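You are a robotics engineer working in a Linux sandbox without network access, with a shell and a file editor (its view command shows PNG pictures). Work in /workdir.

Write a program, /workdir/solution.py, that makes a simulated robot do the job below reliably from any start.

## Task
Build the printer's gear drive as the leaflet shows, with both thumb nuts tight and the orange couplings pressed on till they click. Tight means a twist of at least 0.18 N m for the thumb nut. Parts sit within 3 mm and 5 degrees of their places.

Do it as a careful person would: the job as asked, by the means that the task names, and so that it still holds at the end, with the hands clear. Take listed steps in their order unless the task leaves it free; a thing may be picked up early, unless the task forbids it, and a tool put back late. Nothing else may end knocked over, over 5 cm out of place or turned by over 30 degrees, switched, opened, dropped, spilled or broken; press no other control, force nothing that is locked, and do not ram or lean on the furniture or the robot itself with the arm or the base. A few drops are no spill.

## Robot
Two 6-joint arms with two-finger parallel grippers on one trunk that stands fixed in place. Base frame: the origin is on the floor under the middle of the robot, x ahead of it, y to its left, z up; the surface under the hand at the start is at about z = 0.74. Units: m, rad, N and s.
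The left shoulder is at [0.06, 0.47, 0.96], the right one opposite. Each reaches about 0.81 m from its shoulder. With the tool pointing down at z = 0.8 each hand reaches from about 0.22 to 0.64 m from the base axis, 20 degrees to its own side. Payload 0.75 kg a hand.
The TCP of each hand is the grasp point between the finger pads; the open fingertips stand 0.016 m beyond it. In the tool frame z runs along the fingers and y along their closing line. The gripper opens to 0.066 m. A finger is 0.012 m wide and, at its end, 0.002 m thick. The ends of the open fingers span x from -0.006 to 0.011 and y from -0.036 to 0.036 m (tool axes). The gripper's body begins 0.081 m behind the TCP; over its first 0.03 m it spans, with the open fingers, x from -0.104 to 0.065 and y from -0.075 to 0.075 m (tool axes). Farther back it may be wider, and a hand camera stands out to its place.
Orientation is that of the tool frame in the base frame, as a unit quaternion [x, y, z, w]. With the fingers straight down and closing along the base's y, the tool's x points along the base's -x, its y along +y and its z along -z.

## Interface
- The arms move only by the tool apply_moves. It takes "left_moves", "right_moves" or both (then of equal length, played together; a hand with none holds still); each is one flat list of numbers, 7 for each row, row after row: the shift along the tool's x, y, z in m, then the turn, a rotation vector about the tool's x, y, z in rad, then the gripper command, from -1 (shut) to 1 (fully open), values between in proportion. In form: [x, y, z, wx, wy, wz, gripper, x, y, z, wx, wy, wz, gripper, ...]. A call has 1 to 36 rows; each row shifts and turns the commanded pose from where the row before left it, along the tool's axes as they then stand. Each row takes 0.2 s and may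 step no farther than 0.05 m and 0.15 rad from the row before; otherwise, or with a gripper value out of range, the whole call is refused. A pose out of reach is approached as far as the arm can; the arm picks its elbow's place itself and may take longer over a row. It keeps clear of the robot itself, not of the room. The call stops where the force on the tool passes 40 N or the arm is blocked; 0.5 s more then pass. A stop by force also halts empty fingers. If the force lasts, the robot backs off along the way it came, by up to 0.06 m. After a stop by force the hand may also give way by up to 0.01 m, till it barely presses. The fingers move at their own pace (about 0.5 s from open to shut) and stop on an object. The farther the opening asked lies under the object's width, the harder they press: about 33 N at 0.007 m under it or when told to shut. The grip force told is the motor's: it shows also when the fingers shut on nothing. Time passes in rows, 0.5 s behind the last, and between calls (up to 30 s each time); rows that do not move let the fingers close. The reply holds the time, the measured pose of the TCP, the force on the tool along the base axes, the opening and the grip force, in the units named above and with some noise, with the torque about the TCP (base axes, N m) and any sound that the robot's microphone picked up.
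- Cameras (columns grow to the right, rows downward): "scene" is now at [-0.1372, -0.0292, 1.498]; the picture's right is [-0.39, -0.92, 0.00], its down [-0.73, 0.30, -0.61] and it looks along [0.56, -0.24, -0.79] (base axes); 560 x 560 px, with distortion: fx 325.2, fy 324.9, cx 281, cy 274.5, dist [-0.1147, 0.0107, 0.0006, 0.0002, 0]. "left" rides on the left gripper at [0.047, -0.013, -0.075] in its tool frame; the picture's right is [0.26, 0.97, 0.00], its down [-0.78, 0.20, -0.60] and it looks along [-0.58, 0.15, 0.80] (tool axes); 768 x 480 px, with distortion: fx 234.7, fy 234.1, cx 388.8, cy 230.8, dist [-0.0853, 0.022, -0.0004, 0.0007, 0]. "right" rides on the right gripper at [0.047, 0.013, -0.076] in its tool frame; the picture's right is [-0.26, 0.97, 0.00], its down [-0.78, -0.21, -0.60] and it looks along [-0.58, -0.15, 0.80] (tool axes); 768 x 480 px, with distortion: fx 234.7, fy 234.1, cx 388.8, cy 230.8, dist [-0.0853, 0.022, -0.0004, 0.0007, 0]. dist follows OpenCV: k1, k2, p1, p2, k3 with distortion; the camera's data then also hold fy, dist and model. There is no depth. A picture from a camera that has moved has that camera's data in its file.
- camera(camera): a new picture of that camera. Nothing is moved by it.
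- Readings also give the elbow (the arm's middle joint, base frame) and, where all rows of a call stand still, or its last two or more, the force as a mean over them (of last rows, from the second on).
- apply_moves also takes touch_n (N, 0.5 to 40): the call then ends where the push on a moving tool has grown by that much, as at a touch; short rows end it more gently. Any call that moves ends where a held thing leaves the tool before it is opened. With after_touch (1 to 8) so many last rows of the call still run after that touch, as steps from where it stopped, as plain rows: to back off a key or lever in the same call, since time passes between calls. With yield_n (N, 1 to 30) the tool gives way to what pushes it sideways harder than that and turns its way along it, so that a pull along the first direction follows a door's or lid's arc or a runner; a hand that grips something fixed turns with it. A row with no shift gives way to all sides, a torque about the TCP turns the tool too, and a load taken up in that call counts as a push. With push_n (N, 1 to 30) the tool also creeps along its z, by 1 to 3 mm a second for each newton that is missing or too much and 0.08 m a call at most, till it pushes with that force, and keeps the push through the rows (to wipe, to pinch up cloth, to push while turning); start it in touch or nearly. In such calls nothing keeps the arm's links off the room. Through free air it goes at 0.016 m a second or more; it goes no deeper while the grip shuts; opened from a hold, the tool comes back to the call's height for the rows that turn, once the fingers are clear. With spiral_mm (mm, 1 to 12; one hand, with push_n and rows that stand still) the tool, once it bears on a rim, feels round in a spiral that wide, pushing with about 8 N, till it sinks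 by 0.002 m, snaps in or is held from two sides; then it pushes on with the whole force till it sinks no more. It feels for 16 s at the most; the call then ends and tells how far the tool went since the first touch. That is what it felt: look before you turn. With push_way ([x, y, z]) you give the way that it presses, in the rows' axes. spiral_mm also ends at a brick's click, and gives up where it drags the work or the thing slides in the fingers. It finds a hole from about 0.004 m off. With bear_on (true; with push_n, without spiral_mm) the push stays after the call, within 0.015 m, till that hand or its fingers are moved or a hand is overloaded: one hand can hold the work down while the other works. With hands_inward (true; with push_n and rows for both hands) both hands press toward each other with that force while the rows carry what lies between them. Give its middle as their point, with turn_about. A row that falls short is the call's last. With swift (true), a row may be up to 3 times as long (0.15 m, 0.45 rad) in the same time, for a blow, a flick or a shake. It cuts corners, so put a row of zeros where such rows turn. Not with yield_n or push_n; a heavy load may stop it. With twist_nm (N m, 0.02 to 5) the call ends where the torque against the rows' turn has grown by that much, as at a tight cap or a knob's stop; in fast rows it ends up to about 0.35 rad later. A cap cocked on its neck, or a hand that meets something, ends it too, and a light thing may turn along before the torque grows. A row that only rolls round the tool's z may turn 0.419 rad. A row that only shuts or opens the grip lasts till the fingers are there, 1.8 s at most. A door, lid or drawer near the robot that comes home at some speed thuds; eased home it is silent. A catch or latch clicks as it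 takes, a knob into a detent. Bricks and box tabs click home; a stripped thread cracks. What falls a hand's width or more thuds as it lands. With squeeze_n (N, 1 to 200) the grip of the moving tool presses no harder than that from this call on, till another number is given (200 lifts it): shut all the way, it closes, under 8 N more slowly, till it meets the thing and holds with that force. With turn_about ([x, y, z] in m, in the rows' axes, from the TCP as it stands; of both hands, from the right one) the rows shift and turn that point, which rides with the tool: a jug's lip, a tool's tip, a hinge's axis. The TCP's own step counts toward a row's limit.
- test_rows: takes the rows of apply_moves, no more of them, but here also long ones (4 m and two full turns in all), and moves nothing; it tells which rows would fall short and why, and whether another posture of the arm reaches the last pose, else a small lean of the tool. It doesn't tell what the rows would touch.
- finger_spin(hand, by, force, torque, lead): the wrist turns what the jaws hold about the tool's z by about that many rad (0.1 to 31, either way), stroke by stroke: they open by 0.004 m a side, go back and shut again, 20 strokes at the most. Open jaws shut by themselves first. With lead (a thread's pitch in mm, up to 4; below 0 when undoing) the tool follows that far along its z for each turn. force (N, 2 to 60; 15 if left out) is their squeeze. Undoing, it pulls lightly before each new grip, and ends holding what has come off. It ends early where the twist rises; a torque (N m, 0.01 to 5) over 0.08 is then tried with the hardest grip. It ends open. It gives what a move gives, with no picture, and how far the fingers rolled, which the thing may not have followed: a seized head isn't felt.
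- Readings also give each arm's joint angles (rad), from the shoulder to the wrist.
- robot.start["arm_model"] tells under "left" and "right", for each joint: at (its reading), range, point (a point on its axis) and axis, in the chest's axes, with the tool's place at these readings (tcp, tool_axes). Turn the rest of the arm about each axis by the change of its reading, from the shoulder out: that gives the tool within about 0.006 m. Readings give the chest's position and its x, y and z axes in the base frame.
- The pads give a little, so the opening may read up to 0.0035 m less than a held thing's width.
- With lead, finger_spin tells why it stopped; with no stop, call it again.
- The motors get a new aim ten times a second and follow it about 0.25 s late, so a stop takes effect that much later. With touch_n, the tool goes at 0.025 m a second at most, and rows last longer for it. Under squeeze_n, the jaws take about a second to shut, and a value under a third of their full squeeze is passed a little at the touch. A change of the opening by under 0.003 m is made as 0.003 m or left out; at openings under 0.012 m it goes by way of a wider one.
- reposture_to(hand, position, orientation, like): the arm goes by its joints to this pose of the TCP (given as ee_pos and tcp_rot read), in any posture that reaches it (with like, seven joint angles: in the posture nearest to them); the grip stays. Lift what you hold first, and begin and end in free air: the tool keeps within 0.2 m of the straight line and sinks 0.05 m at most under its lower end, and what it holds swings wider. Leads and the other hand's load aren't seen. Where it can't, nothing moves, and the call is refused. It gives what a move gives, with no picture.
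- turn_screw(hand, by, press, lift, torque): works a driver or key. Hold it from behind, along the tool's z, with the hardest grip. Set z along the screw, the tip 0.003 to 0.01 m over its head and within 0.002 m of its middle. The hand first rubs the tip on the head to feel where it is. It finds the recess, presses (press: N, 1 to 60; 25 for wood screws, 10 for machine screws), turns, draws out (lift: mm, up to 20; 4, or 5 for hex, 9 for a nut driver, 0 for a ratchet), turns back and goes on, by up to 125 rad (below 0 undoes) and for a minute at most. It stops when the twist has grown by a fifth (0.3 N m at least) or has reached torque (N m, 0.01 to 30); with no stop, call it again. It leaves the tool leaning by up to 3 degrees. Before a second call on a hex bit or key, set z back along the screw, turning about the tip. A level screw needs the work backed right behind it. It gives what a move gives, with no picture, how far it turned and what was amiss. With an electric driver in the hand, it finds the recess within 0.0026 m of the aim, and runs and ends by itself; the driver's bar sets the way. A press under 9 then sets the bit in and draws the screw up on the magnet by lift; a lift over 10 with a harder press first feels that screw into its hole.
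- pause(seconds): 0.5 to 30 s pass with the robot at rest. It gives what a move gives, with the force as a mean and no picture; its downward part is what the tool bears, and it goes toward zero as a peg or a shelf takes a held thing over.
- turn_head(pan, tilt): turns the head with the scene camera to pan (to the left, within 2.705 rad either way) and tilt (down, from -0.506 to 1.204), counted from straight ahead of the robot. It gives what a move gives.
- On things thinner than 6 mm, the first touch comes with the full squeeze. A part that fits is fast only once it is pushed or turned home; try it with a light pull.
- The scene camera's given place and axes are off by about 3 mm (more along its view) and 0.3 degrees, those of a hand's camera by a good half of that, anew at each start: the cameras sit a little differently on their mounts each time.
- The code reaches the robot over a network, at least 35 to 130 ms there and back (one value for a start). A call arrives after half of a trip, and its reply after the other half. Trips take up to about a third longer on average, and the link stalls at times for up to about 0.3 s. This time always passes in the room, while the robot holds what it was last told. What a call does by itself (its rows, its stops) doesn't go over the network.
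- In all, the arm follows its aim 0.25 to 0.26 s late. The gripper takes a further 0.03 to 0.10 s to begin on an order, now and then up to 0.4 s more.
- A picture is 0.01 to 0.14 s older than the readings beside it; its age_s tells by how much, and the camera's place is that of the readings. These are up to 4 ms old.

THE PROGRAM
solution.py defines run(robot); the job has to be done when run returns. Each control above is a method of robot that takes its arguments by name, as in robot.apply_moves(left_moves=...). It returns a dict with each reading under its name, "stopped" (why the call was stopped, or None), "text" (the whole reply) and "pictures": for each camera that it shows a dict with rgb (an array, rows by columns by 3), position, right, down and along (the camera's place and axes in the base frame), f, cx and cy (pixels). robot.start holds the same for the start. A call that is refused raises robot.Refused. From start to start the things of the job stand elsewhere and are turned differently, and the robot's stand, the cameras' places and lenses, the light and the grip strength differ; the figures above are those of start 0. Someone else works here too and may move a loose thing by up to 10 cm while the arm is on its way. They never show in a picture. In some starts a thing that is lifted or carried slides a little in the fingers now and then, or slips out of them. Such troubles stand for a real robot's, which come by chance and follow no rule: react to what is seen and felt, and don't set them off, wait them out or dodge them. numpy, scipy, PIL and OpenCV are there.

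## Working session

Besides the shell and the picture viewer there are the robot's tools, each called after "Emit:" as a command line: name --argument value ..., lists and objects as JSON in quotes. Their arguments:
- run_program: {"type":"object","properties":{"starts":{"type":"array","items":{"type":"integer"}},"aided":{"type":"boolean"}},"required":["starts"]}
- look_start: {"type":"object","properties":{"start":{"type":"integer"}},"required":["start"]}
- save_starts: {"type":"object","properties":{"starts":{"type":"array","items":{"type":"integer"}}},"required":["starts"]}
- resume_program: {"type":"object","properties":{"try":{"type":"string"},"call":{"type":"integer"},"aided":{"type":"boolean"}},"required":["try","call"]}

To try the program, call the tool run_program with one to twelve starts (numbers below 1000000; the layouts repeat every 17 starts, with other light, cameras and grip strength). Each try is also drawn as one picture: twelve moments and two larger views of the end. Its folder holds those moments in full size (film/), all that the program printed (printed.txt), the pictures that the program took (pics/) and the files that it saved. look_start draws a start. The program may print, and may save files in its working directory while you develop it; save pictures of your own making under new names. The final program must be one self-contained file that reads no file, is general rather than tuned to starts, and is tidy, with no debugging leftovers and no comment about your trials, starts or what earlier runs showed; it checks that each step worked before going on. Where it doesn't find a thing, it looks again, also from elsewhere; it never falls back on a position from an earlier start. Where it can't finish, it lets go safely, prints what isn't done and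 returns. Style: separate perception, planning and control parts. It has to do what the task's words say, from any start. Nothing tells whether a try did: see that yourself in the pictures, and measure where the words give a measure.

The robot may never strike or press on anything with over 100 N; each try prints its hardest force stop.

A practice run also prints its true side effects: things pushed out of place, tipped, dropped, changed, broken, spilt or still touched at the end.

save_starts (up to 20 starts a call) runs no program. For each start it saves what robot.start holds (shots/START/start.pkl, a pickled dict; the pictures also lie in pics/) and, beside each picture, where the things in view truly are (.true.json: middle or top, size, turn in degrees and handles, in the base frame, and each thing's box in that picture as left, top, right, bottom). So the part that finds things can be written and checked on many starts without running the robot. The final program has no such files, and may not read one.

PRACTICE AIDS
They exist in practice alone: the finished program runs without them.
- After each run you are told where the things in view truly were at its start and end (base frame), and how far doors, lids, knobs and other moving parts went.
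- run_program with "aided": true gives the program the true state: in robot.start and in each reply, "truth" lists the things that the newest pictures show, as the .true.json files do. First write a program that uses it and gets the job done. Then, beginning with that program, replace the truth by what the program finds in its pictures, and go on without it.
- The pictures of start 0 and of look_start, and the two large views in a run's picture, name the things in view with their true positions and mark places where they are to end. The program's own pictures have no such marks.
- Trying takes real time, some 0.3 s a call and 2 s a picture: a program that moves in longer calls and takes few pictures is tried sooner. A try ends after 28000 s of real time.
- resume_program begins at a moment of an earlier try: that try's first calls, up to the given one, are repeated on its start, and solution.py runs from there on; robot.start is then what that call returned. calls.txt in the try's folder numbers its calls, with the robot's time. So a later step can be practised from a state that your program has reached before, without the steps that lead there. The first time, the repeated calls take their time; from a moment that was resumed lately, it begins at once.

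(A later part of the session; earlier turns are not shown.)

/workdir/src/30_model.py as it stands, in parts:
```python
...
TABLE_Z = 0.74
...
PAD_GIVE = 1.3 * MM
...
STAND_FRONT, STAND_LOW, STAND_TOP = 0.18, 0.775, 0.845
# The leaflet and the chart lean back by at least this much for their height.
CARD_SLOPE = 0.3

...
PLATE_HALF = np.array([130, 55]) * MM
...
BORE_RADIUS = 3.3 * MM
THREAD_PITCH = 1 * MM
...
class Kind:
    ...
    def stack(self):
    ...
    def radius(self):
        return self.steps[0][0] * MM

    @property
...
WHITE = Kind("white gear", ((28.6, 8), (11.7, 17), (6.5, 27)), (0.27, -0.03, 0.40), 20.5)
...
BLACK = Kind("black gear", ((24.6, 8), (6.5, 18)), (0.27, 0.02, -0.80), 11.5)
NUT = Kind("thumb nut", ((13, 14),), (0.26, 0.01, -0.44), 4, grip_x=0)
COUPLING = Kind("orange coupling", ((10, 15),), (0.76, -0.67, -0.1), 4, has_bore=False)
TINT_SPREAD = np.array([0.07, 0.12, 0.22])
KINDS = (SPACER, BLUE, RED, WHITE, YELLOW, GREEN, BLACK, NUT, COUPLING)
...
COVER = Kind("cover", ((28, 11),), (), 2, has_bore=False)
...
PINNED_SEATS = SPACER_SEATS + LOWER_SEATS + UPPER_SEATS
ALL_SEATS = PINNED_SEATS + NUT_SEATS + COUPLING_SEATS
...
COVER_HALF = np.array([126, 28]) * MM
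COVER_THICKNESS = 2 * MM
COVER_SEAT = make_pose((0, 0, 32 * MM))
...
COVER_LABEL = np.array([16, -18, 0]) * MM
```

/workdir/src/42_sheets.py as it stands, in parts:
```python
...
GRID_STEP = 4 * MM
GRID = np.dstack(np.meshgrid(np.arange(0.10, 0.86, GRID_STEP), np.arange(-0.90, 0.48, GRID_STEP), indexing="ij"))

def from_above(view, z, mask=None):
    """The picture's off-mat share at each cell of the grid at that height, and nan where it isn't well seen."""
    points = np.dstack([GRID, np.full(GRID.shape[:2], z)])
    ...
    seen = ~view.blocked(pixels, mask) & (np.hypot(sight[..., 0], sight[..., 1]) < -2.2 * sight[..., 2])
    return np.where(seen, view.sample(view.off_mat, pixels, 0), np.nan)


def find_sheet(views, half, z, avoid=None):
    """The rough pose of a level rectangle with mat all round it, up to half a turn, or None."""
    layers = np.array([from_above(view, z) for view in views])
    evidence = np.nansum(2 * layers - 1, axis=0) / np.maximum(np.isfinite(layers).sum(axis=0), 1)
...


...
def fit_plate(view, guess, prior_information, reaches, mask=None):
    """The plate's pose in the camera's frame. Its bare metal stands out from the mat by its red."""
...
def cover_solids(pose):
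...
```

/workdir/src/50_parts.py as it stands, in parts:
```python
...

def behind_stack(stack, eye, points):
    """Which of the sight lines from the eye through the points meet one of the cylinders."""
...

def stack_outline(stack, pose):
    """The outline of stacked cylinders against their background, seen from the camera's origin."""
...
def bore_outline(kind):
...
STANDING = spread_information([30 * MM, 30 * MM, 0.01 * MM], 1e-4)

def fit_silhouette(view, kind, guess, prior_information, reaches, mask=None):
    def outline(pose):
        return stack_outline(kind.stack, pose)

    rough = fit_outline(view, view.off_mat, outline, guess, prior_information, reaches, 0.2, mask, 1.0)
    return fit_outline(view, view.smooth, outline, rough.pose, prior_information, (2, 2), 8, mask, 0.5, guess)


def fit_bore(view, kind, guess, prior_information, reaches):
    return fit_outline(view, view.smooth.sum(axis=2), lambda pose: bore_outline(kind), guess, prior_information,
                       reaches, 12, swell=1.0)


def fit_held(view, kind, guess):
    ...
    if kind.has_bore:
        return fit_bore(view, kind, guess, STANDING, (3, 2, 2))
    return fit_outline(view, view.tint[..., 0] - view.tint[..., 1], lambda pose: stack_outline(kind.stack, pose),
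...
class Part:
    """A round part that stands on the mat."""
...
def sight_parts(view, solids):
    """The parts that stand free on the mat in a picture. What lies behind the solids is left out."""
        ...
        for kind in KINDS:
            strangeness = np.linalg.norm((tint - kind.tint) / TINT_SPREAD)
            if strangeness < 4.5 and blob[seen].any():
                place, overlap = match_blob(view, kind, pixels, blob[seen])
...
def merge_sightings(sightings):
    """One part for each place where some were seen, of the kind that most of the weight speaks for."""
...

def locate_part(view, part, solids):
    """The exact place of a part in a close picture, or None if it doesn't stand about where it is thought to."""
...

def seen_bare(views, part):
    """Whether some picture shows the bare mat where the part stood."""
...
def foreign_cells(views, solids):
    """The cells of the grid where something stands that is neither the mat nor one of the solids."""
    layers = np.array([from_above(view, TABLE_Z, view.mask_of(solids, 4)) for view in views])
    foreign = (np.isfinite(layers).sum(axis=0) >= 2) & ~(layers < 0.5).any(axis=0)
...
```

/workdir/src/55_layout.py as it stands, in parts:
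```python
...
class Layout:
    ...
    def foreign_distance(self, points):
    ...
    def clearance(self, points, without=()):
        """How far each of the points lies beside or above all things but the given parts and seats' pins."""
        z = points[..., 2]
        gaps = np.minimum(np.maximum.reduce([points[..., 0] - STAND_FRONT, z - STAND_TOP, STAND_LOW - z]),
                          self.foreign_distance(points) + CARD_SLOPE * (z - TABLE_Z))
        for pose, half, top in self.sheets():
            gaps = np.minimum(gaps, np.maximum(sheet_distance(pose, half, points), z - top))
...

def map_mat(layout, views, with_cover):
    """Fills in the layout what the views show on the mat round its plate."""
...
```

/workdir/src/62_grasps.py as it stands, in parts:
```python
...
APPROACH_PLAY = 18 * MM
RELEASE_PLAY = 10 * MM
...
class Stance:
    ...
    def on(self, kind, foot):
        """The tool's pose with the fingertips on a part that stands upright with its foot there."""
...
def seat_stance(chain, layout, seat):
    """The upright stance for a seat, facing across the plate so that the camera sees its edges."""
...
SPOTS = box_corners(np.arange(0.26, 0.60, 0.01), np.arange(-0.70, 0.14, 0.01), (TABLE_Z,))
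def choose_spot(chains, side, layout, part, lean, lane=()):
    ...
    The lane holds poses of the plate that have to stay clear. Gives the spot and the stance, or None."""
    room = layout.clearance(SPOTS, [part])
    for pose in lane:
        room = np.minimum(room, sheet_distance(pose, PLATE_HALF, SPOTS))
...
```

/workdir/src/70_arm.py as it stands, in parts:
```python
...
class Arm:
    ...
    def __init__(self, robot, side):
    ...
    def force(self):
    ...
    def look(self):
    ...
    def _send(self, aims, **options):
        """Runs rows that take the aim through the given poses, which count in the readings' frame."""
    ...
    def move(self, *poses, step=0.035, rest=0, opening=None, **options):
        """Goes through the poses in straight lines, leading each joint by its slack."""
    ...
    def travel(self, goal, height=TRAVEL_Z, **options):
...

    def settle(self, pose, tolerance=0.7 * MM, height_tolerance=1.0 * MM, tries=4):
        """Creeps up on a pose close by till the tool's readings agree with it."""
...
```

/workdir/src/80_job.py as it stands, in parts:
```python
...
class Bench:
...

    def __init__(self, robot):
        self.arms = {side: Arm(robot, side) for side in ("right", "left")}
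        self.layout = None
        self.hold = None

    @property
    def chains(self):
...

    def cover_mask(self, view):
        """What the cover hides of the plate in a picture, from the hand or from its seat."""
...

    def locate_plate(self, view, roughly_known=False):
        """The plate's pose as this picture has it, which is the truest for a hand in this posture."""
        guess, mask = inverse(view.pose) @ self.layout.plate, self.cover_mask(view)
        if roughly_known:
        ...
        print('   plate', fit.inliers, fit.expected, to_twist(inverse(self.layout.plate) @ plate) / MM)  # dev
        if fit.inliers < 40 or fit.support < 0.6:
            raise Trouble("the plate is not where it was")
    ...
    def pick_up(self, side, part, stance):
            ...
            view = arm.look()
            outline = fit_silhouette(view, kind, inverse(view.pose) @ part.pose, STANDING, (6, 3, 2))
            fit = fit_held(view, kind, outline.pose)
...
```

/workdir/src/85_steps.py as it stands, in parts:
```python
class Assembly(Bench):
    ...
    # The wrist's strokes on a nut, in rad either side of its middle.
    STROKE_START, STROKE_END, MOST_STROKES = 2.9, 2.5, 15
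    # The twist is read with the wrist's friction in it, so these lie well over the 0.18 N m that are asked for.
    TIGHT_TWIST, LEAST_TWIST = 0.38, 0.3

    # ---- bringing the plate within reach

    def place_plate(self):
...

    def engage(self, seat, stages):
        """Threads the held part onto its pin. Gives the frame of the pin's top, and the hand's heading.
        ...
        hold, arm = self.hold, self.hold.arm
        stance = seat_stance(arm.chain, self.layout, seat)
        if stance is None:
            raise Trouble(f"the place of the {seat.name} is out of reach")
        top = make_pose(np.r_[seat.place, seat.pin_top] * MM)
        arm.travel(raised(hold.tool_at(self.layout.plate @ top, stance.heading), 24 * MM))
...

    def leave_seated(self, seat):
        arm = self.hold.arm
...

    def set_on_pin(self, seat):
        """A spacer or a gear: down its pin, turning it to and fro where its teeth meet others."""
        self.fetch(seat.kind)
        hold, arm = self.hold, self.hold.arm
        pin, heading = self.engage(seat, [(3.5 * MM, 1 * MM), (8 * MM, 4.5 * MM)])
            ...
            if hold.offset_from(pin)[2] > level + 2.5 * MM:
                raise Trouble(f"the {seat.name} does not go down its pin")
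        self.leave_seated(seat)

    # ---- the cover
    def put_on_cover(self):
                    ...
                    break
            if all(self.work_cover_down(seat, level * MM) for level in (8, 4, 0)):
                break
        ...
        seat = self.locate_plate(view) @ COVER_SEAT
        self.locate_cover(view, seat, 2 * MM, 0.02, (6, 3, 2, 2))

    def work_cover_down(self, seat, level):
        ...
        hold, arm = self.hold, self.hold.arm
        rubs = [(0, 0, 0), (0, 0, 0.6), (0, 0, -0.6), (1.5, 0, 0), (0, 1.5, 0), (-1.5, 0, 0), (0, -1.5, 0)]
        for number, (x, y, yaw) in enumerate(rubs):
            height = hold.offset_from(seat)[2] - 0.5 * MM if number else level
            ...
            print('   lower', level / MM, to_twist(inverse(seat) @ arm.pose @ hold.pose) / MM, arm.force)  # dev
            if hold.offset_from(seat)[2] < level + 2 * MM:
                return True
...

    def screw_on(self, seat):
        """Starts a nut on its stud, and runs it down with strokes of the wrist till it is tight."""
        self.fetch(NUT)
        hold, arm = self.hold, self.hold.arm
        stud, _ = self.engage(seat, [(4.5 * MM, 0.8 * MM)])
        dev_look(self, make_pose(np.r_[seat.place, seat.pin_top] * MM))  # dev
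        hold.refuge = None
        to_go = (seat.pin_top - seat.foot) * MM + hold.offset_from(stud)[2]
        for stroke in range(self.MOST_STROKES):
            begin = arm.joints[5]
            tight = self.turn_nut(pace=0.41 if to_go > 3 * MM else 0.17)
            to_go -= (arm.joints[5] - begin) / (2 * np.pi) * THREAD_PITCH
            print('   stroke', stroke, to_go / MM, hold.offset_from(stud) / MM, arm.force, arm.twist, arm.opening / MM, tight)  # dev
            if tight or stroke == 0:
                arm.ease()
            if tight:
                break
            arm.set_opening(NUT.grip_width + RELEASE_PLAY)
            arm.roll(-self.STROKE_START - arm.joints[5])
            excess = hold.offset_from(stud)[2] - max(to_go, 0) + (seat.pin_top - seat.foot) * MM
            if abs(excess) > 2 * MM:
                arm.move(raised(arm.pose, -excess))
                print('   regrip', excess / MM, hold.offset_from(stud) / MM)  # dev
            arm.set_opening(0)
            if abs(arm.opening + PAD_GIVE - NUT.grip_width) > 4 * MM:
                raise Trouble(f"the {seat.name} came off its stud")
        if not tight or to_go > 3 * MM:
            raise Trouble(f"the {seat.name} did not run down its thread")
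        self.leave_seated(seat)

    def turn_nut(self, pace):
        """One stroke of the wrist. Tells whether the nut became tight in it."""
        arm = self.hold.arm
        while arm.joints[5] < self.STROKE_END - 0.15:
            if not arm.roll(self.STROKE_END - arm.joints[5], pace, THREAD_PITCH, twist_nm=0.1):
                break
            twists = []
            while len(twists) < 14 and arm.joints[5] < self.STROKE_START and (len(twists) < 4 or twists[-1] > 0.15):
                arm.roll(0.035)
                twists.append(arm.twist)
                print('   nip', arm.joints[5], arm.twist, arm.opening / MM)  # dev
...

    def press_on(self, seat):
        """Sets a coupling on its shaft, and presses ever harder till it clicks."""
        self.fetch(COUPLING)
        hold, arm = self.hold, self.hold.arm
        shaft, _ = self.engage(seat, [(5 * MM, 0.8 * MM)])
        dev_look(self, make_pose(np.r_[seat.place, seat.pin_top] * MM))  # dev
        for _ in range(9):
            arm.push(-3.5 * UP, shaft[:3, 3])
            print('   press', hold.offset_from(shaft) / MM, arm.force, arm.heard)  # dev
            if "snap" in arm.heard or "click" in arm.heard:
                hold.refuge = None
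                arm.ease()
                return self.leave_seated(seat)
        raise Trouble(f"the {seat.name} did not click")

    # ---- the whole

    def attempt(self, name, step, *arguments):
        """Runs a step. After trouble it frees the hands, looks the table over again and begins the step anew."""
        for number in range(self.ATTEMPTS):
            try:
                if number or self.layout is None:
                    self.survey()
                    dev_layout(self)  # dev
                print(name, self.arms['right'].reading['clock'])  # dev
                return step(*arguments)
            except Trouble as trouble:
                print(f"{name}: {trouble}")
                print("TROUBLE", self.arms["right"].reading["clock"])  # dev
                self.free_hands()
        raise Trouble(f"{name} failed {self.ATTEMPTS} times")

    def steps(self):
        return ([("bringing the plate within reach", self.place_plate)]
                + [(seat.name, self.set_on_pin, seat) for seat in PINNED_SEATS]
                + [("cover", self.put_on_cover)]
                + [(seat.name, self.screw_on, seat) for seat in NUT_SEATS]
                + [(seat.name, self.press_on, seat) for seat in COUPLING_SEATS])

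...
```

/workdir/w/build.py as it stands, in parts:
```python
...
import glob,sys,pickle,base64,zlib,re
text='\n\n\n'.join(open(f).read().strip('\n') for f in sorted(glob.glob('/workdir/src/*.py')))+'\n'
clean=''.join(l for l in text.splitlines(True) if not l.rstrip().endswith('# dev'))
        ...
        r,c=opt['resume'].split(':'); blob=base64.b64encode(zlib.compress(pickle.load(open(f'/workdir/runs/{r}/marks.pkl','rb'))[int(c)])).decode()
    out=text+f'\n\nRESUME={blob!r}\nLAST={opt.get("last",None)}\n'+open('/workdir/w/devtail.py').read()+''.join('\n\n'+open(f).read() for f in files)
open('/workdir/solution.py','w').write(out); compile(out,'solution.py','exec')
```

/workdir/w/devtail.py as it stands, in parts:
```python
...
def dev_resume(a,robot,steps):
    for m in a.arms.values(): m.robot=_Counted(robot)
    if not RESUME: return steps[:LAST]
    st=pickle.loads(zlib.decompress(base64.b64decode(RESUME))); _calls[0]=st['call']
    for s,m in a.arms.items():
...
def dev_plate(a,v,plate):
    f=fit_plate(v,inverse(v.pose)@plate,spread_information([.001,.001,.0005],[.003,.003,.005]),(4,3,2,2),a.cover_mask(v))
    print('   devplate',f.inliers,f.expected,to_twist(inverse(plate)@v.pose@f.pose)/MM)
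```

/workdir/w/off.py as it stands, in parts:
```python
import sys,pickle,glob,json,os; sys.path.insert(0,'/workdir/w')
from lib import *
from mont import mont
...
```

```bash
cd /workdir && python3 - <<'EOF'
def sub(f,a,b,n=1):
    f='/workdir/src/'+f; s=open(f).read(); assert s.count(a)>=1,(f,a); open(f,'w').write(s.replace(a,b) if n==0 else s.replace(a,b,n))
sub('42_sheets.py','''def from_above(view, z, mask=None):
    """The picture's off-mat share at each cell of the grid at that height, and nan where it isn't well seen."""''','''def from_above(view, image, z, mask=None):
    """The image's value at each cell of the grid at that height, and nan where the cell isn't well seen."""''')
sub('42_sheets.py','view.sample(view.off_mat, pixels, 0), np.nan)','view.sample(image, pixels, 0), np.nan)')
sub('42_sheets.py','from_above(view, z) for','from_above(view, view.off_mat, z) for')
sub('50_parts.py','from_above(view, TABLE_Z, view.mask_of(solids, 4))','from_above(view, view.off_mat, TABLE_Z, view.mask_of(solids, 4))')
sub('50_parts.py','strangeness = np.linalg.norm((tint - kind.tint) / TINT_SPREAD)\n            if strangeness < 4.5','strangeness = tint_distance(tint, kind.tint)\n            if strangeness < 4.5')
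sub('50_parts.py','''def behind_stack(''','''def tint_distance(tint, other, spread=TINT_SPREAD):
    return np.linalg.norm((tint - np.asarray(other)) / spread, axis=-1)


def stack_solids(kind, pose):
    return [transform(pose, np.vstack([circle(12) * 1.04 * radius + UP * z for z in (low, top)]))
            for radius, low, top in kind.stack]


def behind_stack(''')
s=open('/workdir/src/50_parts.py').read()
i=s.index('def locate_part('); j=s.index('def seen_bare(')
s=s[:i]+'''def likeness(view, kind):
    """From 0 to 1 for each pixel: how well its colour suits that kind of part, in light or shade."""
    return np.clip(1.6 - 0.4 * tint_distance(view.tint, kind.tint, TINT_SPREAD * (1.2, 1.2, 1.8)), 0, 1) * view.off_mat


def search_by_colour(views, kind, solids, allowed):
    """Looks for a part that does not stand free, as a patch of its colour and size in the allowed cells."""
    z = TABLE_Z + 0.6 * kind.stack[0][2]
    layers = np.array([from_above(view, likeness(view, kind), z, view.mask_of(solids)) for view in views])
    count = np.isfinite(layers).sum(axis=0)
    evidence = np.nansum(layers, axis=0) / np.maximum(count, 2)
    reach = int(kind.radius / GRID_STEP) + 6
    distance = np.hypot(*np.mgrid[-reach:reach + 1, -reach:reach + 1]) * GRID_STEP - kind.radius
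    inside, ring = distance < -MM, (distance > 6 * MM) & (distance < 16 * MM)
    scores = cv2.filter2D(evidence, -1, inside / inside.sum() - ring / ring.sum(), borderType=cv2.BORDER_CONSTANT)
    cell = np.unravel_index((scores * allowed).argmax(), scores.shape)
    print('   search', kind.name, GRID[cell] / MM, scores[cell])  # dev
    return Part(kind, GRID[cell].copy()) if scores[cell] > 0.3 else None


def locate_part(view, part, solids):
    """The exact place of a part in a close picture, or None if it doesn't stand about where it is thought to."""
    kind = part.kind
    near = [seen.place for seen in sight_parts(view, solids)
            if seen.kind is kind and np.linalg.norm(seen.place - part.place) < 20 * MM]
    guess, mask = level_pose(*(near[0] if near else part.place), TABLE_Z), view.mask_of(solids)
    image = view.off_mat if near else likeness(view, kind)
    fit = fit_silhouette(view, image, kind, inverse(view.pose) @ guess, (12, 6, 3, 2), mask)
    place = (view.pose @ fit.pose)[:2, 3]
    body = view.silhouette(stack_solids(kind, fit.pose)) & ~view.hidden & ~mask
    if fit.inliers < 12 or not body.any() or np.linalg.norm(place - guess[:2, 3]) > 10 * MM:
        return None
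    filled, tint = view.off_mat[body].mean(), np.median(view.tint[body], axis=0)
    top = fit_bore(view, kind, fit.pose, (3, 2, 2)) if kind.has_bore else fit
    print('   locate', len(near), fit.inliers, fit.expected, top.inliers, top.expected, filled, tint_distance(tint, kind.tint), (guess[:2, 3] - part.place) / MM, (place - guess[:2, 3]) / MM, (top.pose - fit.pose)[:3, 3] / MM)  # dev
    upright = top.support > 0.6 and np.linalg.norm((top.pose - fit.pose)[:3, 3]) < 2.5 * MM
    return place if upright and filled > 0.75 and tint_distance(tint, kind.tint) < 4.5 else None


def seat_is_filled(view, plate, seat):
    """Whether a part is on its pin: by its colour, or by its teeth if it is as pale as the plate. None if unseen."""
    kind, pose = seat.kind, plate @ seat.pose
    if kind is WHITE:
        points = circle(240) * (kind.radius - MM) + UP * kind.stack[0][2]
    else:
        points = circle(24) * (kind.grip_width / 2 + BORE_RADIUS + MM) / 2 + UP * kind.height
    pixels = view.pixels_of(transform(pose, points))
    in_sight = ~view.blocked(pixels)
    if in_sight.mean() < 0.4:
        return None
    tints = view.sample(view.tint, pixels[in_sight])
    if kind is WHITE:
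        return np.median(np.abs(tints[2:, 2] - tints[:-2, 2])) > 0.025
    tint = np.median(tints, axis=0)
    return tint_distance(tint, kind.tint) < tint_distance(tint, METAL_TINT)


'''+s[j:]
s=s.replace('''def fit_silhouette(view, kind, guess, prior_information, reaches, mask=None):
    def outline(pose):
        return stack_outline(kind.stack, pose)

    rough = fit_outline(view, view.off_mat, outline, guess, prior_information, reaches, 0.2, mask, 1.0)
    return fit_outline(view, view.smooth, outline, rough.pose, prior_information, (2, 2), 8, mask, 0.5, guess)


def fit_bore(view, kind, guess, prior_information, reaches):
    return fit_outline(view, view.smooth.sum(axis=2), lambda pose: bore_outline(kind), guess, prior_information,
                       reaches, 12, swell=1.0)
''','''def fit_silhouette(view, image, kind, guess, reaches, mask=None):
    """Fits a standing part to an image that is high where it is, and then to the picture's own edges."""
    def outline(pose):
        return stack_outline(kind.stack, pose)

    rough = fit_outline(view, image, outline, guess, STANDING, reaches, 0.2, mask, 1.0)
    return fit_outline(view, view.smooth, outline, rough.pose, STANDING, (2, 2), 8, mask, 0.5, guess)


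def fit_bore(view, kind, guess, reaches):
    return fit_outline(view, view.smooth.sum(axis=2), lambda pose: bore_outline(kind), guess, STANDING,
                       reaches, 12, swell=1.0)
''').replace('fit_bore(view, kind, guess, STANDING, (3, 2, 2))','fit_bore(view, kind, guess, (3, 2, 2))')
open('/workdir/src/50_parts.py','w').write(s)
sub('80_job.py','fit_silhouette(view, kind, inverse(view.pose) @ part.pose, STANDING, (6, 3, 2))','fit_silhouette(view, view.off_mat, kind, inverse(view.pose) @ part.pose, (6, 3, 2))')
sub('30_model.py','TINT_SPREAD =','METAL_TINT = (0.15, 0.04, 0.2)\nTINT_SPREAD =')
EOF
python3 w/build.py && sed -i 's/^from lib import \*/from libd import */' w/off.py && cat > w/t4.py <<'EOF'
from rr import *
import collections,io,contextlib
res=collections.defaultdict(list); loc=collections.defaultdict(list)
for n in ('018_start200','018_start201','018_start203','018_start204','018_start205','018_start202'):
    r=Run(n); ms=sorted(r.marks)
    for a,b in zip(ms,ms[1:]):
        A,B=r.marks[a]['layout'],r.marks[b]['layout']
        if not A or len(B['filled'])==len(A['filled']): continue
        seat=SN[B['filled'][-1]]; c=max(k for k in r.files if k<=b); v=r.view(c,seat.kind.grip_width+.01)
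        P=v.pose@fit_plate(v,inverse(v.pose)@B['plate'],spread_information([0.001, 0.001, 0.001], [0.003, 0.003, 0.005]),(3,2,2),v.mask_of(cover_solids(B['plate']@COVER_SEAT),4) if B['covered'] else None).pose
        for s in ALL_SEATS:
            if B['covered']!=(s not in PINNED_SEATS) or (s.name in B['filled'] and s is not seat): continue
            f=seat_is_filled(v,P,s); res[s.kind.name,s is seat].append(f)
            if s.kind is WHITE:
                px=v.pixels_of(transform(P@s.pose,circle(240)*.0276+UP*.008)); px=px[~v.blocked(px)]; t=v.sample(v.tint,px)
                if len(px)>96: loc['w',s is seat].append(np.median(np.abs(t[2:,2]-t[:-2,2])))
    for side,kind,place,calls,blk in picks(r):
        v=r.view(calls[0],kind.grip_width+.018); st=r.marks[max(m for m in r.marks if m<=calls[0])]['layout'] or r.marks[ms[1]]['layout']
        L=Layout(st['plate'],st['cover'],[],[SN[x] for x in st['filled']],st['covered'])
        o=io.StringIO()
        with contextlib.redirect_stdout(o): p=locate_part(v,Part(kind,place),L.solids())
        x=nums(o.getvalue())
        if p is None: print(n,calls[0],kind.name,'NONE',np.round(x,2))
        else: loc[kind.name].append([x[3]/x[4],x[5],x[6],np.linalg.norm(x[-3:])])
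for k in sorted(res): print(k,collections.Counter(map(str,res[k])))
for k in loc: a=np.array(loc[k]); print(k,len(a),np.round(a.min(0)*(1000 if a.ndim==1 else 1),2),np.round(a.max(0)*(1000 if a.ndim==1 else 1),2))
EOF
python3 w/t4.py; cat > w/t5.py <<'EOF'
from rr import *
import time
r=Run('018_start200'); cs=[c for c in r.files if 115<c<=142]; vs=[r.view(c) for c in cs]; st=r.marks[max(r.marks)]['layout']
L=Layout(st['plate'],st['cover'],[],[SN[x] for x in st['filled']],st['covered']); print([(n,(p/MM).round()) for n,p in st['parts']])
t=time.time()
for k in KINDS:
    al=np.ones(GRID.shape[:2],bool)
    for i in range(3):
        p=search_by_colour(vs,k,L.solids(),al)
        if p is None: break
        al&=np.linalg.norm(GRID-p.place,axis=2)>k.radius+.015
print(time.time()-t)
EOF
python3 w/t5.py
```

```text
018_start200 115 blue gear NONE []
018_start203 561 thumb nut NONE []
018_start205 181 red gear NONE []
018_start202 41 yellow gear NONE []
018_start202 226 white gear NONE []
('black gear', False) Counter({'False': 30, 'None': 8})
('black gear', True) Counter({'True': 4})
('blue gear', False) Counter({'False': 7, 'None': 5})
('blue gear', True) Counter({'True': 5})
('brass spacer', False) Counter({'None': 6})
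('brass spacer', True) Counter({'True': 12})
('green gear', False) Counter({'False': 25, 'None': 9})
('green gear', True) Counter({'True': 4})
('orange coupling', False) Counter({'False': 11, 'None': 4})
('orange coupling', True) Counter({'True': 6})
('red gear', False) Counter({'False': 10, 'None': 7})
('red gear', True) Counter({'True': 5})
('thumb nut', False) Counter({'False': 2, 'None': 1})
('thumb nut', True) Counter({'True': 6})
('white gear', False) Counter({'False': 14, 'None': 7, 'True': 1})
('white gear', True) Counter({'True': 4})
('yellow gear', False) Counter({'False': 44, 'None': 12})
('yellow gear', True) Counter({'True': 8})
('w', False) 15 3.7 35.48
brass spacer 19 [1.   0.92 1.04 0.09] [1.   0.95 2.49 0.37]
('w', True) 4 70.67 113.7
red gear 6 [1.   1.   0.15 0.05] [1.   1.   0.79 0.74]
blue gear 5 [1.   0.94 0.38 0.18] [1.   0.95 1.06 0.34]
white gear 12 [1.   0.97 0.12 0.1 ] [1.   0.99 0.67 0.44]
yellow gear 14 [1.   0.99 0.2  0.07] [1.   1.   0.93 0.67]
green gear 8 [1.   0.89 0.34 0.36] [1.   0.97 0.81 0.77]
black gear 4 [1.   0.9  0.33 0.16] [1.   0.93 0.67 0.4 ]
thumb nut 12 [1.   0.78 0.47 0.04] [1.   0.88 1.29 1.08]
orange coupling 9 [0.82 1.   0.8  0.  ] [0.94 1.   1.51 0.  ]
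[('red gear', array([ 275., -393.])), ('white gear', array([298.,  99.])), ('yellow gear', array([ 505., -480.])), ('yellow gear', array([410., 187.])), ('green gear', array([ 376., -116.])), ('black gear', array([ 390., -591.])), ('thumb nut', array([ 375., -252.])), ('thumb nut', array([ 472., -538.])), ('orange coupling', array([ 475., -589.])), ('orange coupling', array([363.,  35.]))]
   search brass spacer [408. 180.] 0.5075118860185797
   search brass spacer [ 500. -472.] 0.40682242858523304
   search brass spacer [ 672. -352.] 0.3327793618593152
   search blue gear [ 320. -384.] 0.9612959864623192
   search blue gear [ 840. -644.] 0.31564753387993194
   search blue gear [756. 280.] 0.07945495554537804
   search red gear [ 276. -392.] 0.8250794858599791
   search red gear [ 844. -688.] 0.10585174894880223
   search white gear [296. 100.] 0.9721820236258429
   search white gear [ 168. -516.] 0.5173146454077242
   search white gear [ 172. -464.] 0.4862796788795376
   search yellow gear [ 504. -480.] 0.9638808062460514
   search yellow gear [412. 188.] 0.9498379642093616
   search yellow gear [ 804. -760.] 0.24976407476604118
   search green gear [ 376. -116.] 0.956426916430159
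   search green gear [ 836. -720.] 0.33147332602385576
   search green gear [ 800. -708.] 0.29572614021893345
   search black gear [ 392. -592.] 0.9607134171376618
   search black gear [ 836. -588.] 0.37086948921427665
   search black gear [772. 100.] 0.3639563308904199
   search thumb nut [ 376. -252.] 0.7809425566621543
   search thumb nut [ 472. -540.] 0.7690519911765887
   search thumb nut [768. 136.] 0.6774721301663813
   search orange coupling [364.  36.] 0.8592960971154624
   search orange coupling [ 472. -588.] 0.8587730433463379
   search orange coupling [ 688. -328.] 0.1288242272207808
11.692785263061523
```

```bash
cd /workdir && cat > w/t3.py <<'EOF'
from rr import *
r=Run('018_start203'); ims=[]
im=cv2.imread(r.files[561]); ims.append(cv2.resize(im[70:220,320:470],None,fx=3,fy=3,interpolation=cv2.INTER_CUBIC))
# nut seated, seen from low elevation
r=Run('018_start205'); P=r.marks[641]['layout']['plate']
for c,s in ((max(r.files),NUT_SEATS[0]),(max(k for k in r.files if k<=561),NUT_SEATS[0])):
    v=r.view(c,.03); im,el,d,bad=side_view(v,inverse(v.pose)@r.marks[min(m for m in r.marks if m>=c)]['layout']['plate'],np.array(s.place)*MM,.0225,.018,.063); print(el,d,bad); ims.append(im)
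mont(ims,'/workdir/w/a.png',3)
EOF
python3 w/t3.py
```

```text
34.18577045012125 0.22187139657960825 0.3621234567901235
34.16553996688391 0.22639838292415887 1.0
```

View /workdir/w/a.png

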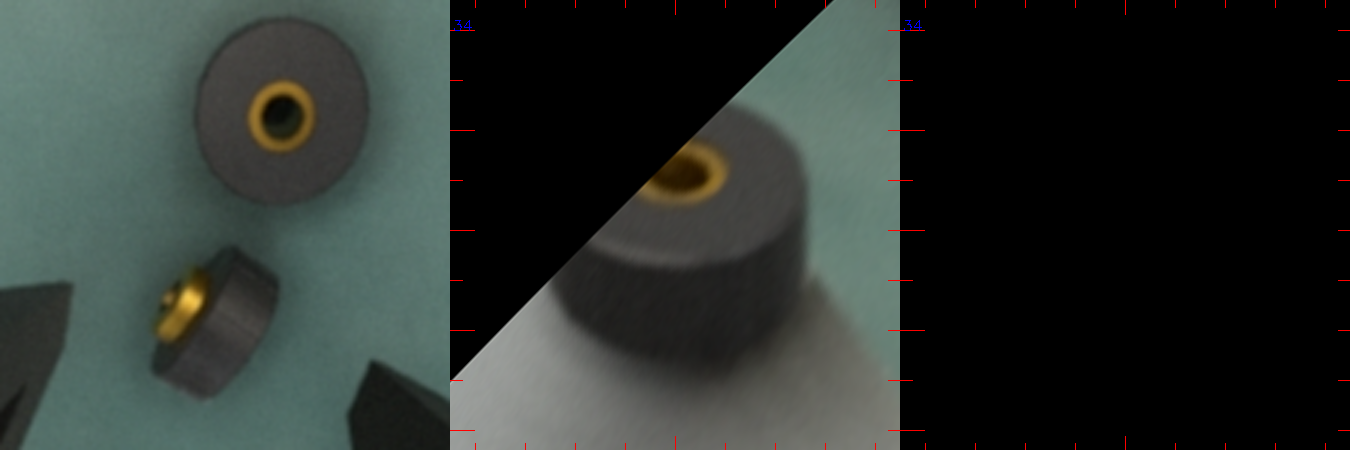

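```bash
cd /workdir && python3 - <<'EOF'
def sub(f,a,b,n=1):
    f='/workdir/src/'+f; s=open(f).read(); assert s.count(a)>=1,(f,a); open(f,'w').write(s.replace(a,b) if n==0 else s.replace(a,b,n))
def between(f,a,b,new):
    f='/workdir/src/'+f; s=open(f).read(); i=s.index(a); j=s.index(b,i) if b else len(s); open(f,'w').write(s[:i]+new+s[j:])
sub('30_model.py','((13, 14),)','((7, 4), (13, 14))')
sub('30_model.py','''        return self.steps[0][0] * MM
''','''        return max(self.stack)[0]

    @property
    def waist(self):
        """The height of the middle of its widest step."""
        return np.mean(max(self.stack)[1:])
''')
sub('50_parts.py','''    z = TABLE_Z + 0.6 * kind.stack[0][2]
    layers = np.array([from_above(view, likeness(view, kind), z, view.mask_of(solids)) for view in views])''','''    layers = np.array([from_above(view, likeness(view, kind), TABLE_Z + kind.waist, view.mask_of(solids))
                       for view in views])''')
sub('50_parts.py','scores[cell] > 0.3','scores[cell] * allowed[cell] > 0.42')
sub('50_parts.py','> 0.025','> 0.05')
between('55_layout.py','def map_mat(',None,'''def find_parts(layout, views):
    """The loose parts: those that stand free, then those found by their colour, then those that are hidden."""
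    solids = layout.solids()
    seen = merge_sightings([part for view in views for part in sight_parts(view, solids)])
    hidden = [part for part in layout.parts if not seen_bare(views, part)]
    loose = {kind: sum(seat.kind is kind and seat not in layout.filled for seat in ALL_SEATS) for kind in KINDS}
    parts = [part for kind in KINDS for part in [part for part in seen if part.kind is kind][:loose[kind]]]

    def vacant(kind, places):
        gaps = [np.linalg.norm(places - part.place, axis=-1) - part.kind.radius - kind.radius for part in parts]
        return np.all(np.array(gaps) > -8 * MM, axis=0) & (places[..., 0] > STAND_FRONT) & (places[..., 0] < FARTHEST_X)

    for kind in KINDS:
        for _ in range(loose[kind] - sum(part.kind is kind for part in parts)):
            found = search_by_colour(views, kind, solids, vacant(kind, GRID))
            parts += [found] if found else [part for part in hidden if part.kind is kind and vacant(kind, part.place)][:1]
    return parts


def map_mat(layout, views, with_cover):
    """Fills in the layout what the views show on the mat round its plate."""
    layout.cover = None
    if with_cover:
        beside = sheet_distance(layout.plate, PLATE_HALF, GRID) < 5 * MM
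        cover = find_sheet(views, COVER_HALF, TABLE_Z + COVER_THICKNESS, beside)
        layout.cover = None if cover is None else turned_to_mark(views, cover, COVER_LABEL)
    layout.parts = find_parts(layout, views)
    parts = [sheet_solid(part.pose, np.full(2, part.kind.radius + 6 * MM), 0, part.kind.height) for part in layout.parts]
    foreign = foreign_cells(views, layout.solids() + parts)
    layout.foreign = (ndimage.distance_transform_edt(~foreign) - ndimage.distance_transform_edt(foreign)) * GRID_STEP
''')
sub('30_model.py','# The leaflet and the chart lean back by at least this much for their height.\nCARD_SLOPE = 0.3','# The leaflet and the chart stand beyond the work, and lean back by at least this much for their height.\nFARTHEST_X = 0.69\nCARD_SLOPE = 0.3')
sub('55_layout.py','''        z = points[..., 2]
        gaps = np.minimum(np.maximum.reduce([points[..., 0] - STAND_FRONT, z - STAND_TOP, STAND_LOW - z]),
                          self.foreign_distance(points) + CARD_SLOPE * (z - TABLE_Z))
''','''        ahead, z = points[..., 0] - STAND_FRONT, points[..., 2]
        gaps = np.where(ahead > 0.08, self.foreign_distance(points) + CARD_SLOPE * (z - TABLE_Z), np.inf)
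        gaps = np.minimum(gaps, np.maximum.reduce([ahead, z - STAND_TOP, STAND_LOW - z]))
''')
sub('62_grasps.py','    room = layout.clearance(SPOTS, [part])\n','    room = np.minimum(layout.clearance(SPOTS, [part]), layout.foreign_distance(SPOTS) - 10 * MM)\n')
sub('70_arm.py','''    def settle(self''','''    def nudge(self, shift):
        """Shifts the aim alone. The joints creep after it once they are busy."""
        self._send([shifted(self.aim, shift)])

    def settle(self''')
between('80_job.py','    def cover_mask(','    def locate_plate(','''    def clutter(self, view):
        """The mask of all that may hide the plate's edges in a picture: what is on it, and what is in the hand."""
        layout, hold = self.layout, self.hold
        things = [(seat.kind, layout.plate @ seat.pose) for seat in layout.filled]
        if layout.covered:
            things.append((COVER, layout.plate @ COVER_SEAT))
        if hold:
            things.append((hold.kind, view.pose @ inverse(hold.arm.calibration.mount) @ hold.pose))
        return view.mask_of([solid for kind, pose in things
                             for solid in (cover_solids(pose) if kind is COVER else stack_solids(kind, pose))], 4)

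''')
sub('80_job.py','self.cover_mask(view)','self.clutter(view)')
sub('80_job.py','fit.inliers < 40 or','fit.inliers < 30 or')
between('85_steps.py','    def leave_seated(','    def set_on_pin(','''    def inspect(self, seat):
        """Looks at a seat from above. Gives the plate's pose as seen from there if a part is on the pin, else None."""
        arm, kind = self.use("right"), seat.kind
        grip = self.stance_at(seat).on(kind, (self.layout.plate @ seat.pose)[:3, 3])
        for height in (30 * MM, 60 * MM):
            arm.travel(raised(grip, kind.height - kind.tip_height * MM + height), rest=2,
                       opening=kind.grip_width + APPROACH_PLAY)
            view = arm.look()
            plate = self.locate_plate(view)
            filled = seat_is_filled(view, plate, seat)
            if filled is not None:
                return plate if filled else None
        raise Trouble(f"the place of the {seat.name} cannot be seen")

    def left_on(self, seat):
        """Like inspect, for a step that is begun anew: its part may have stayed on the pin."""
        return self.inspect(seat) if seat in self.begun else None

    def confirm(self, seat):
        if self.inspect(seat) is None:
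            raise Trouble(f"the {seat.name} is not on its pin")
        self.layout.filled.append(seat)

''')
sub('85_steps.py','''        stance = seat_stance(arm.chain, self.layout, seat)
        if stance is None:
            raise Trouble(f"the place of the {seat.name} is out of reach")
        top =''','''        stance = self.stance_at(seat)
        self.begun.add(seat)
        top =''')
sub('85_steps.py','''    def engage(''','''    def stance_at(self, seat):
        stance = seat_stance(self.chains["right"], self.layout, seat)
        if stance is None:
            raise Trouble(f"the place of the {seat.name} is out of reach")
        return stance

    def engage(''')
sub('85_steps.py','''        self.fetch(seat.kind)
''','''        if self.left_on(seat) is not None:
            return self.confirm(seat)
        self.fetch(seat.kind)
''')
sub('85_steps.py','''does not go down its pin")
        self.leave_seated(seat)''','''does not go down its pin")
        self.let_go(RELEASE_PLAY)
        self.confirm(seat)''')
sub('85_steps.py','''    # ---- bringing the plate within reach
''','''    def __init__(self, robot):
        super().__init__(robot)
        self.begun = set()

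    # ---- bringing the plate within reach
''')
sub('85_steps.py','for level in (8, 4, 0))','for level in (6, 0))')
sub('85_steps.py','''        rubs = [(0, 0, 0), (0, 0, 0.6), (0, 0, -0.6), (1.5, 0, 0), (0, 1.5, 0), (-1.5, 0, 0), (0, -1.5, 0)]
''','''        rubs = [(0, 0, 0), (0, 2, 0), (0, -2, 0), (2, 0, 0), (-2, 0, 0), (0, 0, 1), (0, 0, -1),
                (2, 2, 0), (-2, -2, 0), (2, -2, 0), (-2, 2, 0)]
''')
sub('85_steps.py','< level + 2 * MM:','< level + 3 * MM:')
sub('85_steps.py','''        self.locate_cover(view, seat, 2 * MM, 0.02, (6, 3, 2, 2))
''','''        cover = self.locate_cover(view, seat, 2 * MM, 0.02, (6, 3, 2, 2))
''')
between('85_steps.py','    def screw_on(','    def turn_nut(','''    def screw_on(self, seat):
        """Starts a nut on its stud, and runs it down with strokes of the wrist till it is tight."""
        arm, plate = self.use("right"), self.left_on(seat)
        if plate is None:
            self.fetch(NUT)
            rest = self.start_nut(seat)
            to_go = self.hold.offset_from(rest)[2]
            tight = self.turn_nut(self.FAST_PACE)
            arm.push(self.STARTING_PUSH * UP, rest[:3, 3])
            to_go -= THREAD_PITCH
        else:
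            rest, to_go, tight = plate @ seat.pose, 2 * MM, False
            self.close_on(arm, NUT, self.stance_at(seat).on(NUT, rest[:3, 3] + UP * to_go))
            self.hold = Hold(arm, NUT, inverse(arm.pose) @ raised(rest, to_go), None)
            arm.ease()
        for _ in range(self.MOST_STROKES):
            print('   stroke', to_go / MM, self.hold.offset_from(rest) / MM, arm.force, arm.twist, arm.opening / MM, tight)  # dev
            if tight:
                break
            self.regrip_nut(max(to_go, 0) + MM - self.hold.offset_from(rest)[2])
            tight = self.turn_nut(self.FAST_PACE if to_go > 2.5 * MM else self.SLOW_PACE)
            to_go -= (arm.joints[5] + self.STROKE_START) / (2 * np.pi) * THREAD_PITCH
        if not tight or to_go > 3 * MM:
            raise Trouble(f"the {seat.name} did not run down its thread")
        self.let_go(APPROACH_PLAY)
        self.confirm(seat)

    def start_nut(self, seat):
        """Turns the nut backward on its stud under a light push, so that it settles. Gives its final frame."""
        hold, arm = self.hold, self.hold.arm
        for _ in range(3):
            stud, _ = self.engage(seat, [(4.5 * MM, 0.5 * MM)])
            dev_look(self, make_pose(np.r_[seat.place, seat.pin_top] * MM))  # dev
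            arm.ease()
            arm.push(-self.STARTING_PUSH * UP, stud[:3, 3])
            arm.roll(-self.STROKE_START - arm.joints[5])
            offset = hold.offset_from(stud)
            print('   started', offset / MM, arm.force)  # dev
            if offset[2] < -1.5 * MM and np.linalg.norm(offset[:2]) < 7 * MM:
                hold.refuge = None
                return raised(stud, (seat.foot - seat.pin_top) * MM)
            arm.ease()
            arm.move(raised(arm.pose, 20 * MM))
        raise Trouble(f"the {seat.name} did not settle on its stud")

    def regrip_nut(self, rise):
        """Lets the nut go, turns the wrist back and takes it again, that much higher."""
        arm = self.hold.arm
        wanted = arm.pose[:3, 3] + UP * rise
        arm.set_opening(NUT.grip_width + APPROACH_PLAY)
        arm.roll(-self.STROKE_START - arm.joints[5])
        miss = wanted - arm.pose[:3, 3]
        print('   regrip', miss / MM)  # dev
        if np.abs(miss).max() > 1.5 * MM:
            arm.nudge(0.7 * miss)
        arm.set_opening(0)
        if abs(arm.opening + PAD_GIVE - NUT.grip_width) > 4 * MM:
            raise Trouble("the nut came off its stud")

''')
between('85_steps.py','    def press_on(','    # ---- the whole','''    def press_on(self, seat):
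        """Presses a coupling onto its shaft till it clicks: in the grip, or else from above with the shut fingers."""
        arm, plate = self.use("right"), self.left_on(seat)
        if plate is None:
            self.fetch(COUPLING)
            shaft, _ = self.engage(seat, [(5 * MM, 0.8 * MM)])
            self.hold.refuge = None
            clicked = self.press_till_click(shaft[:3, 3], DEV_FORCE or 23)
            self.let_go(RELEASE_PLAY)
            if clicked:
                return self.confirm(seat)
            plate = self.inspect(seat)
            if plate is None:
                raise Trouble(f"the {seat.name} is not on its shaft")
        top = (plate @ seat.pose)[:3, 3] + UP * (COUPLING.height + 3 * MM)
        goal = self.stance_at(seat).on(COUPLING, top - UP * COUPLING.tip_height * MM)
        arm.set_opening(0)
        for height in (12 * MM, 6 * MM, 3 * MM, -MM):
            arm.move(raised(goal, height), step=5 * MM)
            print('   onto', pose_error(goal, arm.pose)[:3] / MM, arm.force)  # dev
        clicked = self.press_till_click(top, 32)
        arm.move(raised(arm.pose, 20 * MM))
        if not clicked:
            raise Trouble(f"the {seat.name} did not click")
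        self.confirm(seat)

    def press_till_click(self, point, most_force):
        arm, clicked = self.arms["right"], False
        for _ in range(14):
            arm.push(-3.5 * UP, point)
            print('   press', (arm.pose[:3, 3] - point) / MM, arm.force, arm.heard)  # dev
            clicked = "snap" in arm.heard or "click" in arm.heard
            if clicked or arm.force[2] > most_force:
                break
        arm.ease()
        return clicked

''')
sub('85_steps.py','''    STROKE_START, STROKE_END, MOST_STROKES = 2.9, 2.5, 15
''','''    STROKE_START, STROKE_END, MOST_STROKES = 2.9, 2.5, 15
    FAST_PACE, SLOW_PACE = 0.41, 0.17
    STARTING_PUSH = 6.0
''')
s=open('/workdir/w/devtail.py').read().replace('a.cover_mask(v)','a.clutter(v)')+'\nDEV_FORCE=0\n'
s=s.replace("    for m in a.arms.values(): m.robot=_Counted(robot)\n","    for m in a.arms.values(): m.robot=_Counted(robot)\n    globals()['DEV_FORCE']=11 if int(robot.start['left_ee_pos'][0]*1e4)%3==0 else 0\n")
open('/workdir/w/devtail.py','w').write(s)
EOF
python3 w/build.py && python3 w/t4.py | grep -v "Counter" && cat > w/t5.py <<'EOF'
from rr import *
r=Run('018_start200'); cs=[c for c in r.files if 115<c<=142]; vs=[r.view(c) for c in cs]; st=r.marks[max(r.marks)]['layout']
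L=Layout(st['plate'],st['cover'],[Part(KN[n],p) for n,p in st['parts']],[SN[x] for x in st['filled']],st['covered']); map_mat(L,vs,True); print([(p.kind.name[:5],(p.place/MM).round().tolist()) for p in L.parts])
EOF
python3 w/t5.py; grep -n "DEV_FORCE" src/*
```

```text
018_start200 115 blue gear NONE []
018_start203 561 thumb nut NONE [ 1.   17.   64.    3.   24.    0.65  1.05  0.66 -1.96  1.96  1.61 -1.49 -1.76 -1.3 ]
018_start205 181 red gear NONE []
018_start202 41 yellow gear NONE []
018_start202 226 white gear NONE []
('w', False) 15 3.7 35.48
brass spacer 19 [1.   0.92 1.04 0.09] [1.   0.95 2.49 0.37]
('w', True) 4 70.67 113.7
red gear 6 [1.   1.   0.15 0.05] [1.   1.   0.79 0.74]
blue gear 5 [1.   0.94 0.38 0.18] [1.   0.95 1.06 0.34]
white gear 12 [1.   0.97 0.12 0.1 ] [1.   0.99 0.67 0.44]
yellow gear 14 [1.   0.99 0.2  0.07] [1.   1.   0.93 0.67]
green gear 8 [1.   0.89 0.34 0.36] [1.   0.97 0.81 0.77]
black gear 4 [1.   0.9  0.33 0.16] [1.   0.93 0.67 0.4 ]
thumb nut 12 [1.   0.81 0.46 0.02] [1.   0.89 1.32 0.34]
orange coupling 9 [0.82 1.   0.8  0.  ] [0.94 1.   1.51 0.  ]
   search blue gear [ 320. -384.] 0.9505599590949467
[('red g', [274.0, -393.0]), ('white', [298.0, 99.0]), ('yello', [506.0, -480.0]), ('yello', [410.0, 187.0]), ('green', [376.0, -115.0]), ('black', [391.0, -591.0]), ('thumb', [374.0, -252.0]), ('thumb', [471.0, -537.0]), ('orang', [475.0, -589.0]), ('orang', [363.0, 35.0]), ('blue ', [320.0, -384.0])]
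src/85_steps.py:291:            clicked = self.press_till_click(shaft[:3, 3], DEV_FORCE or 23)
```

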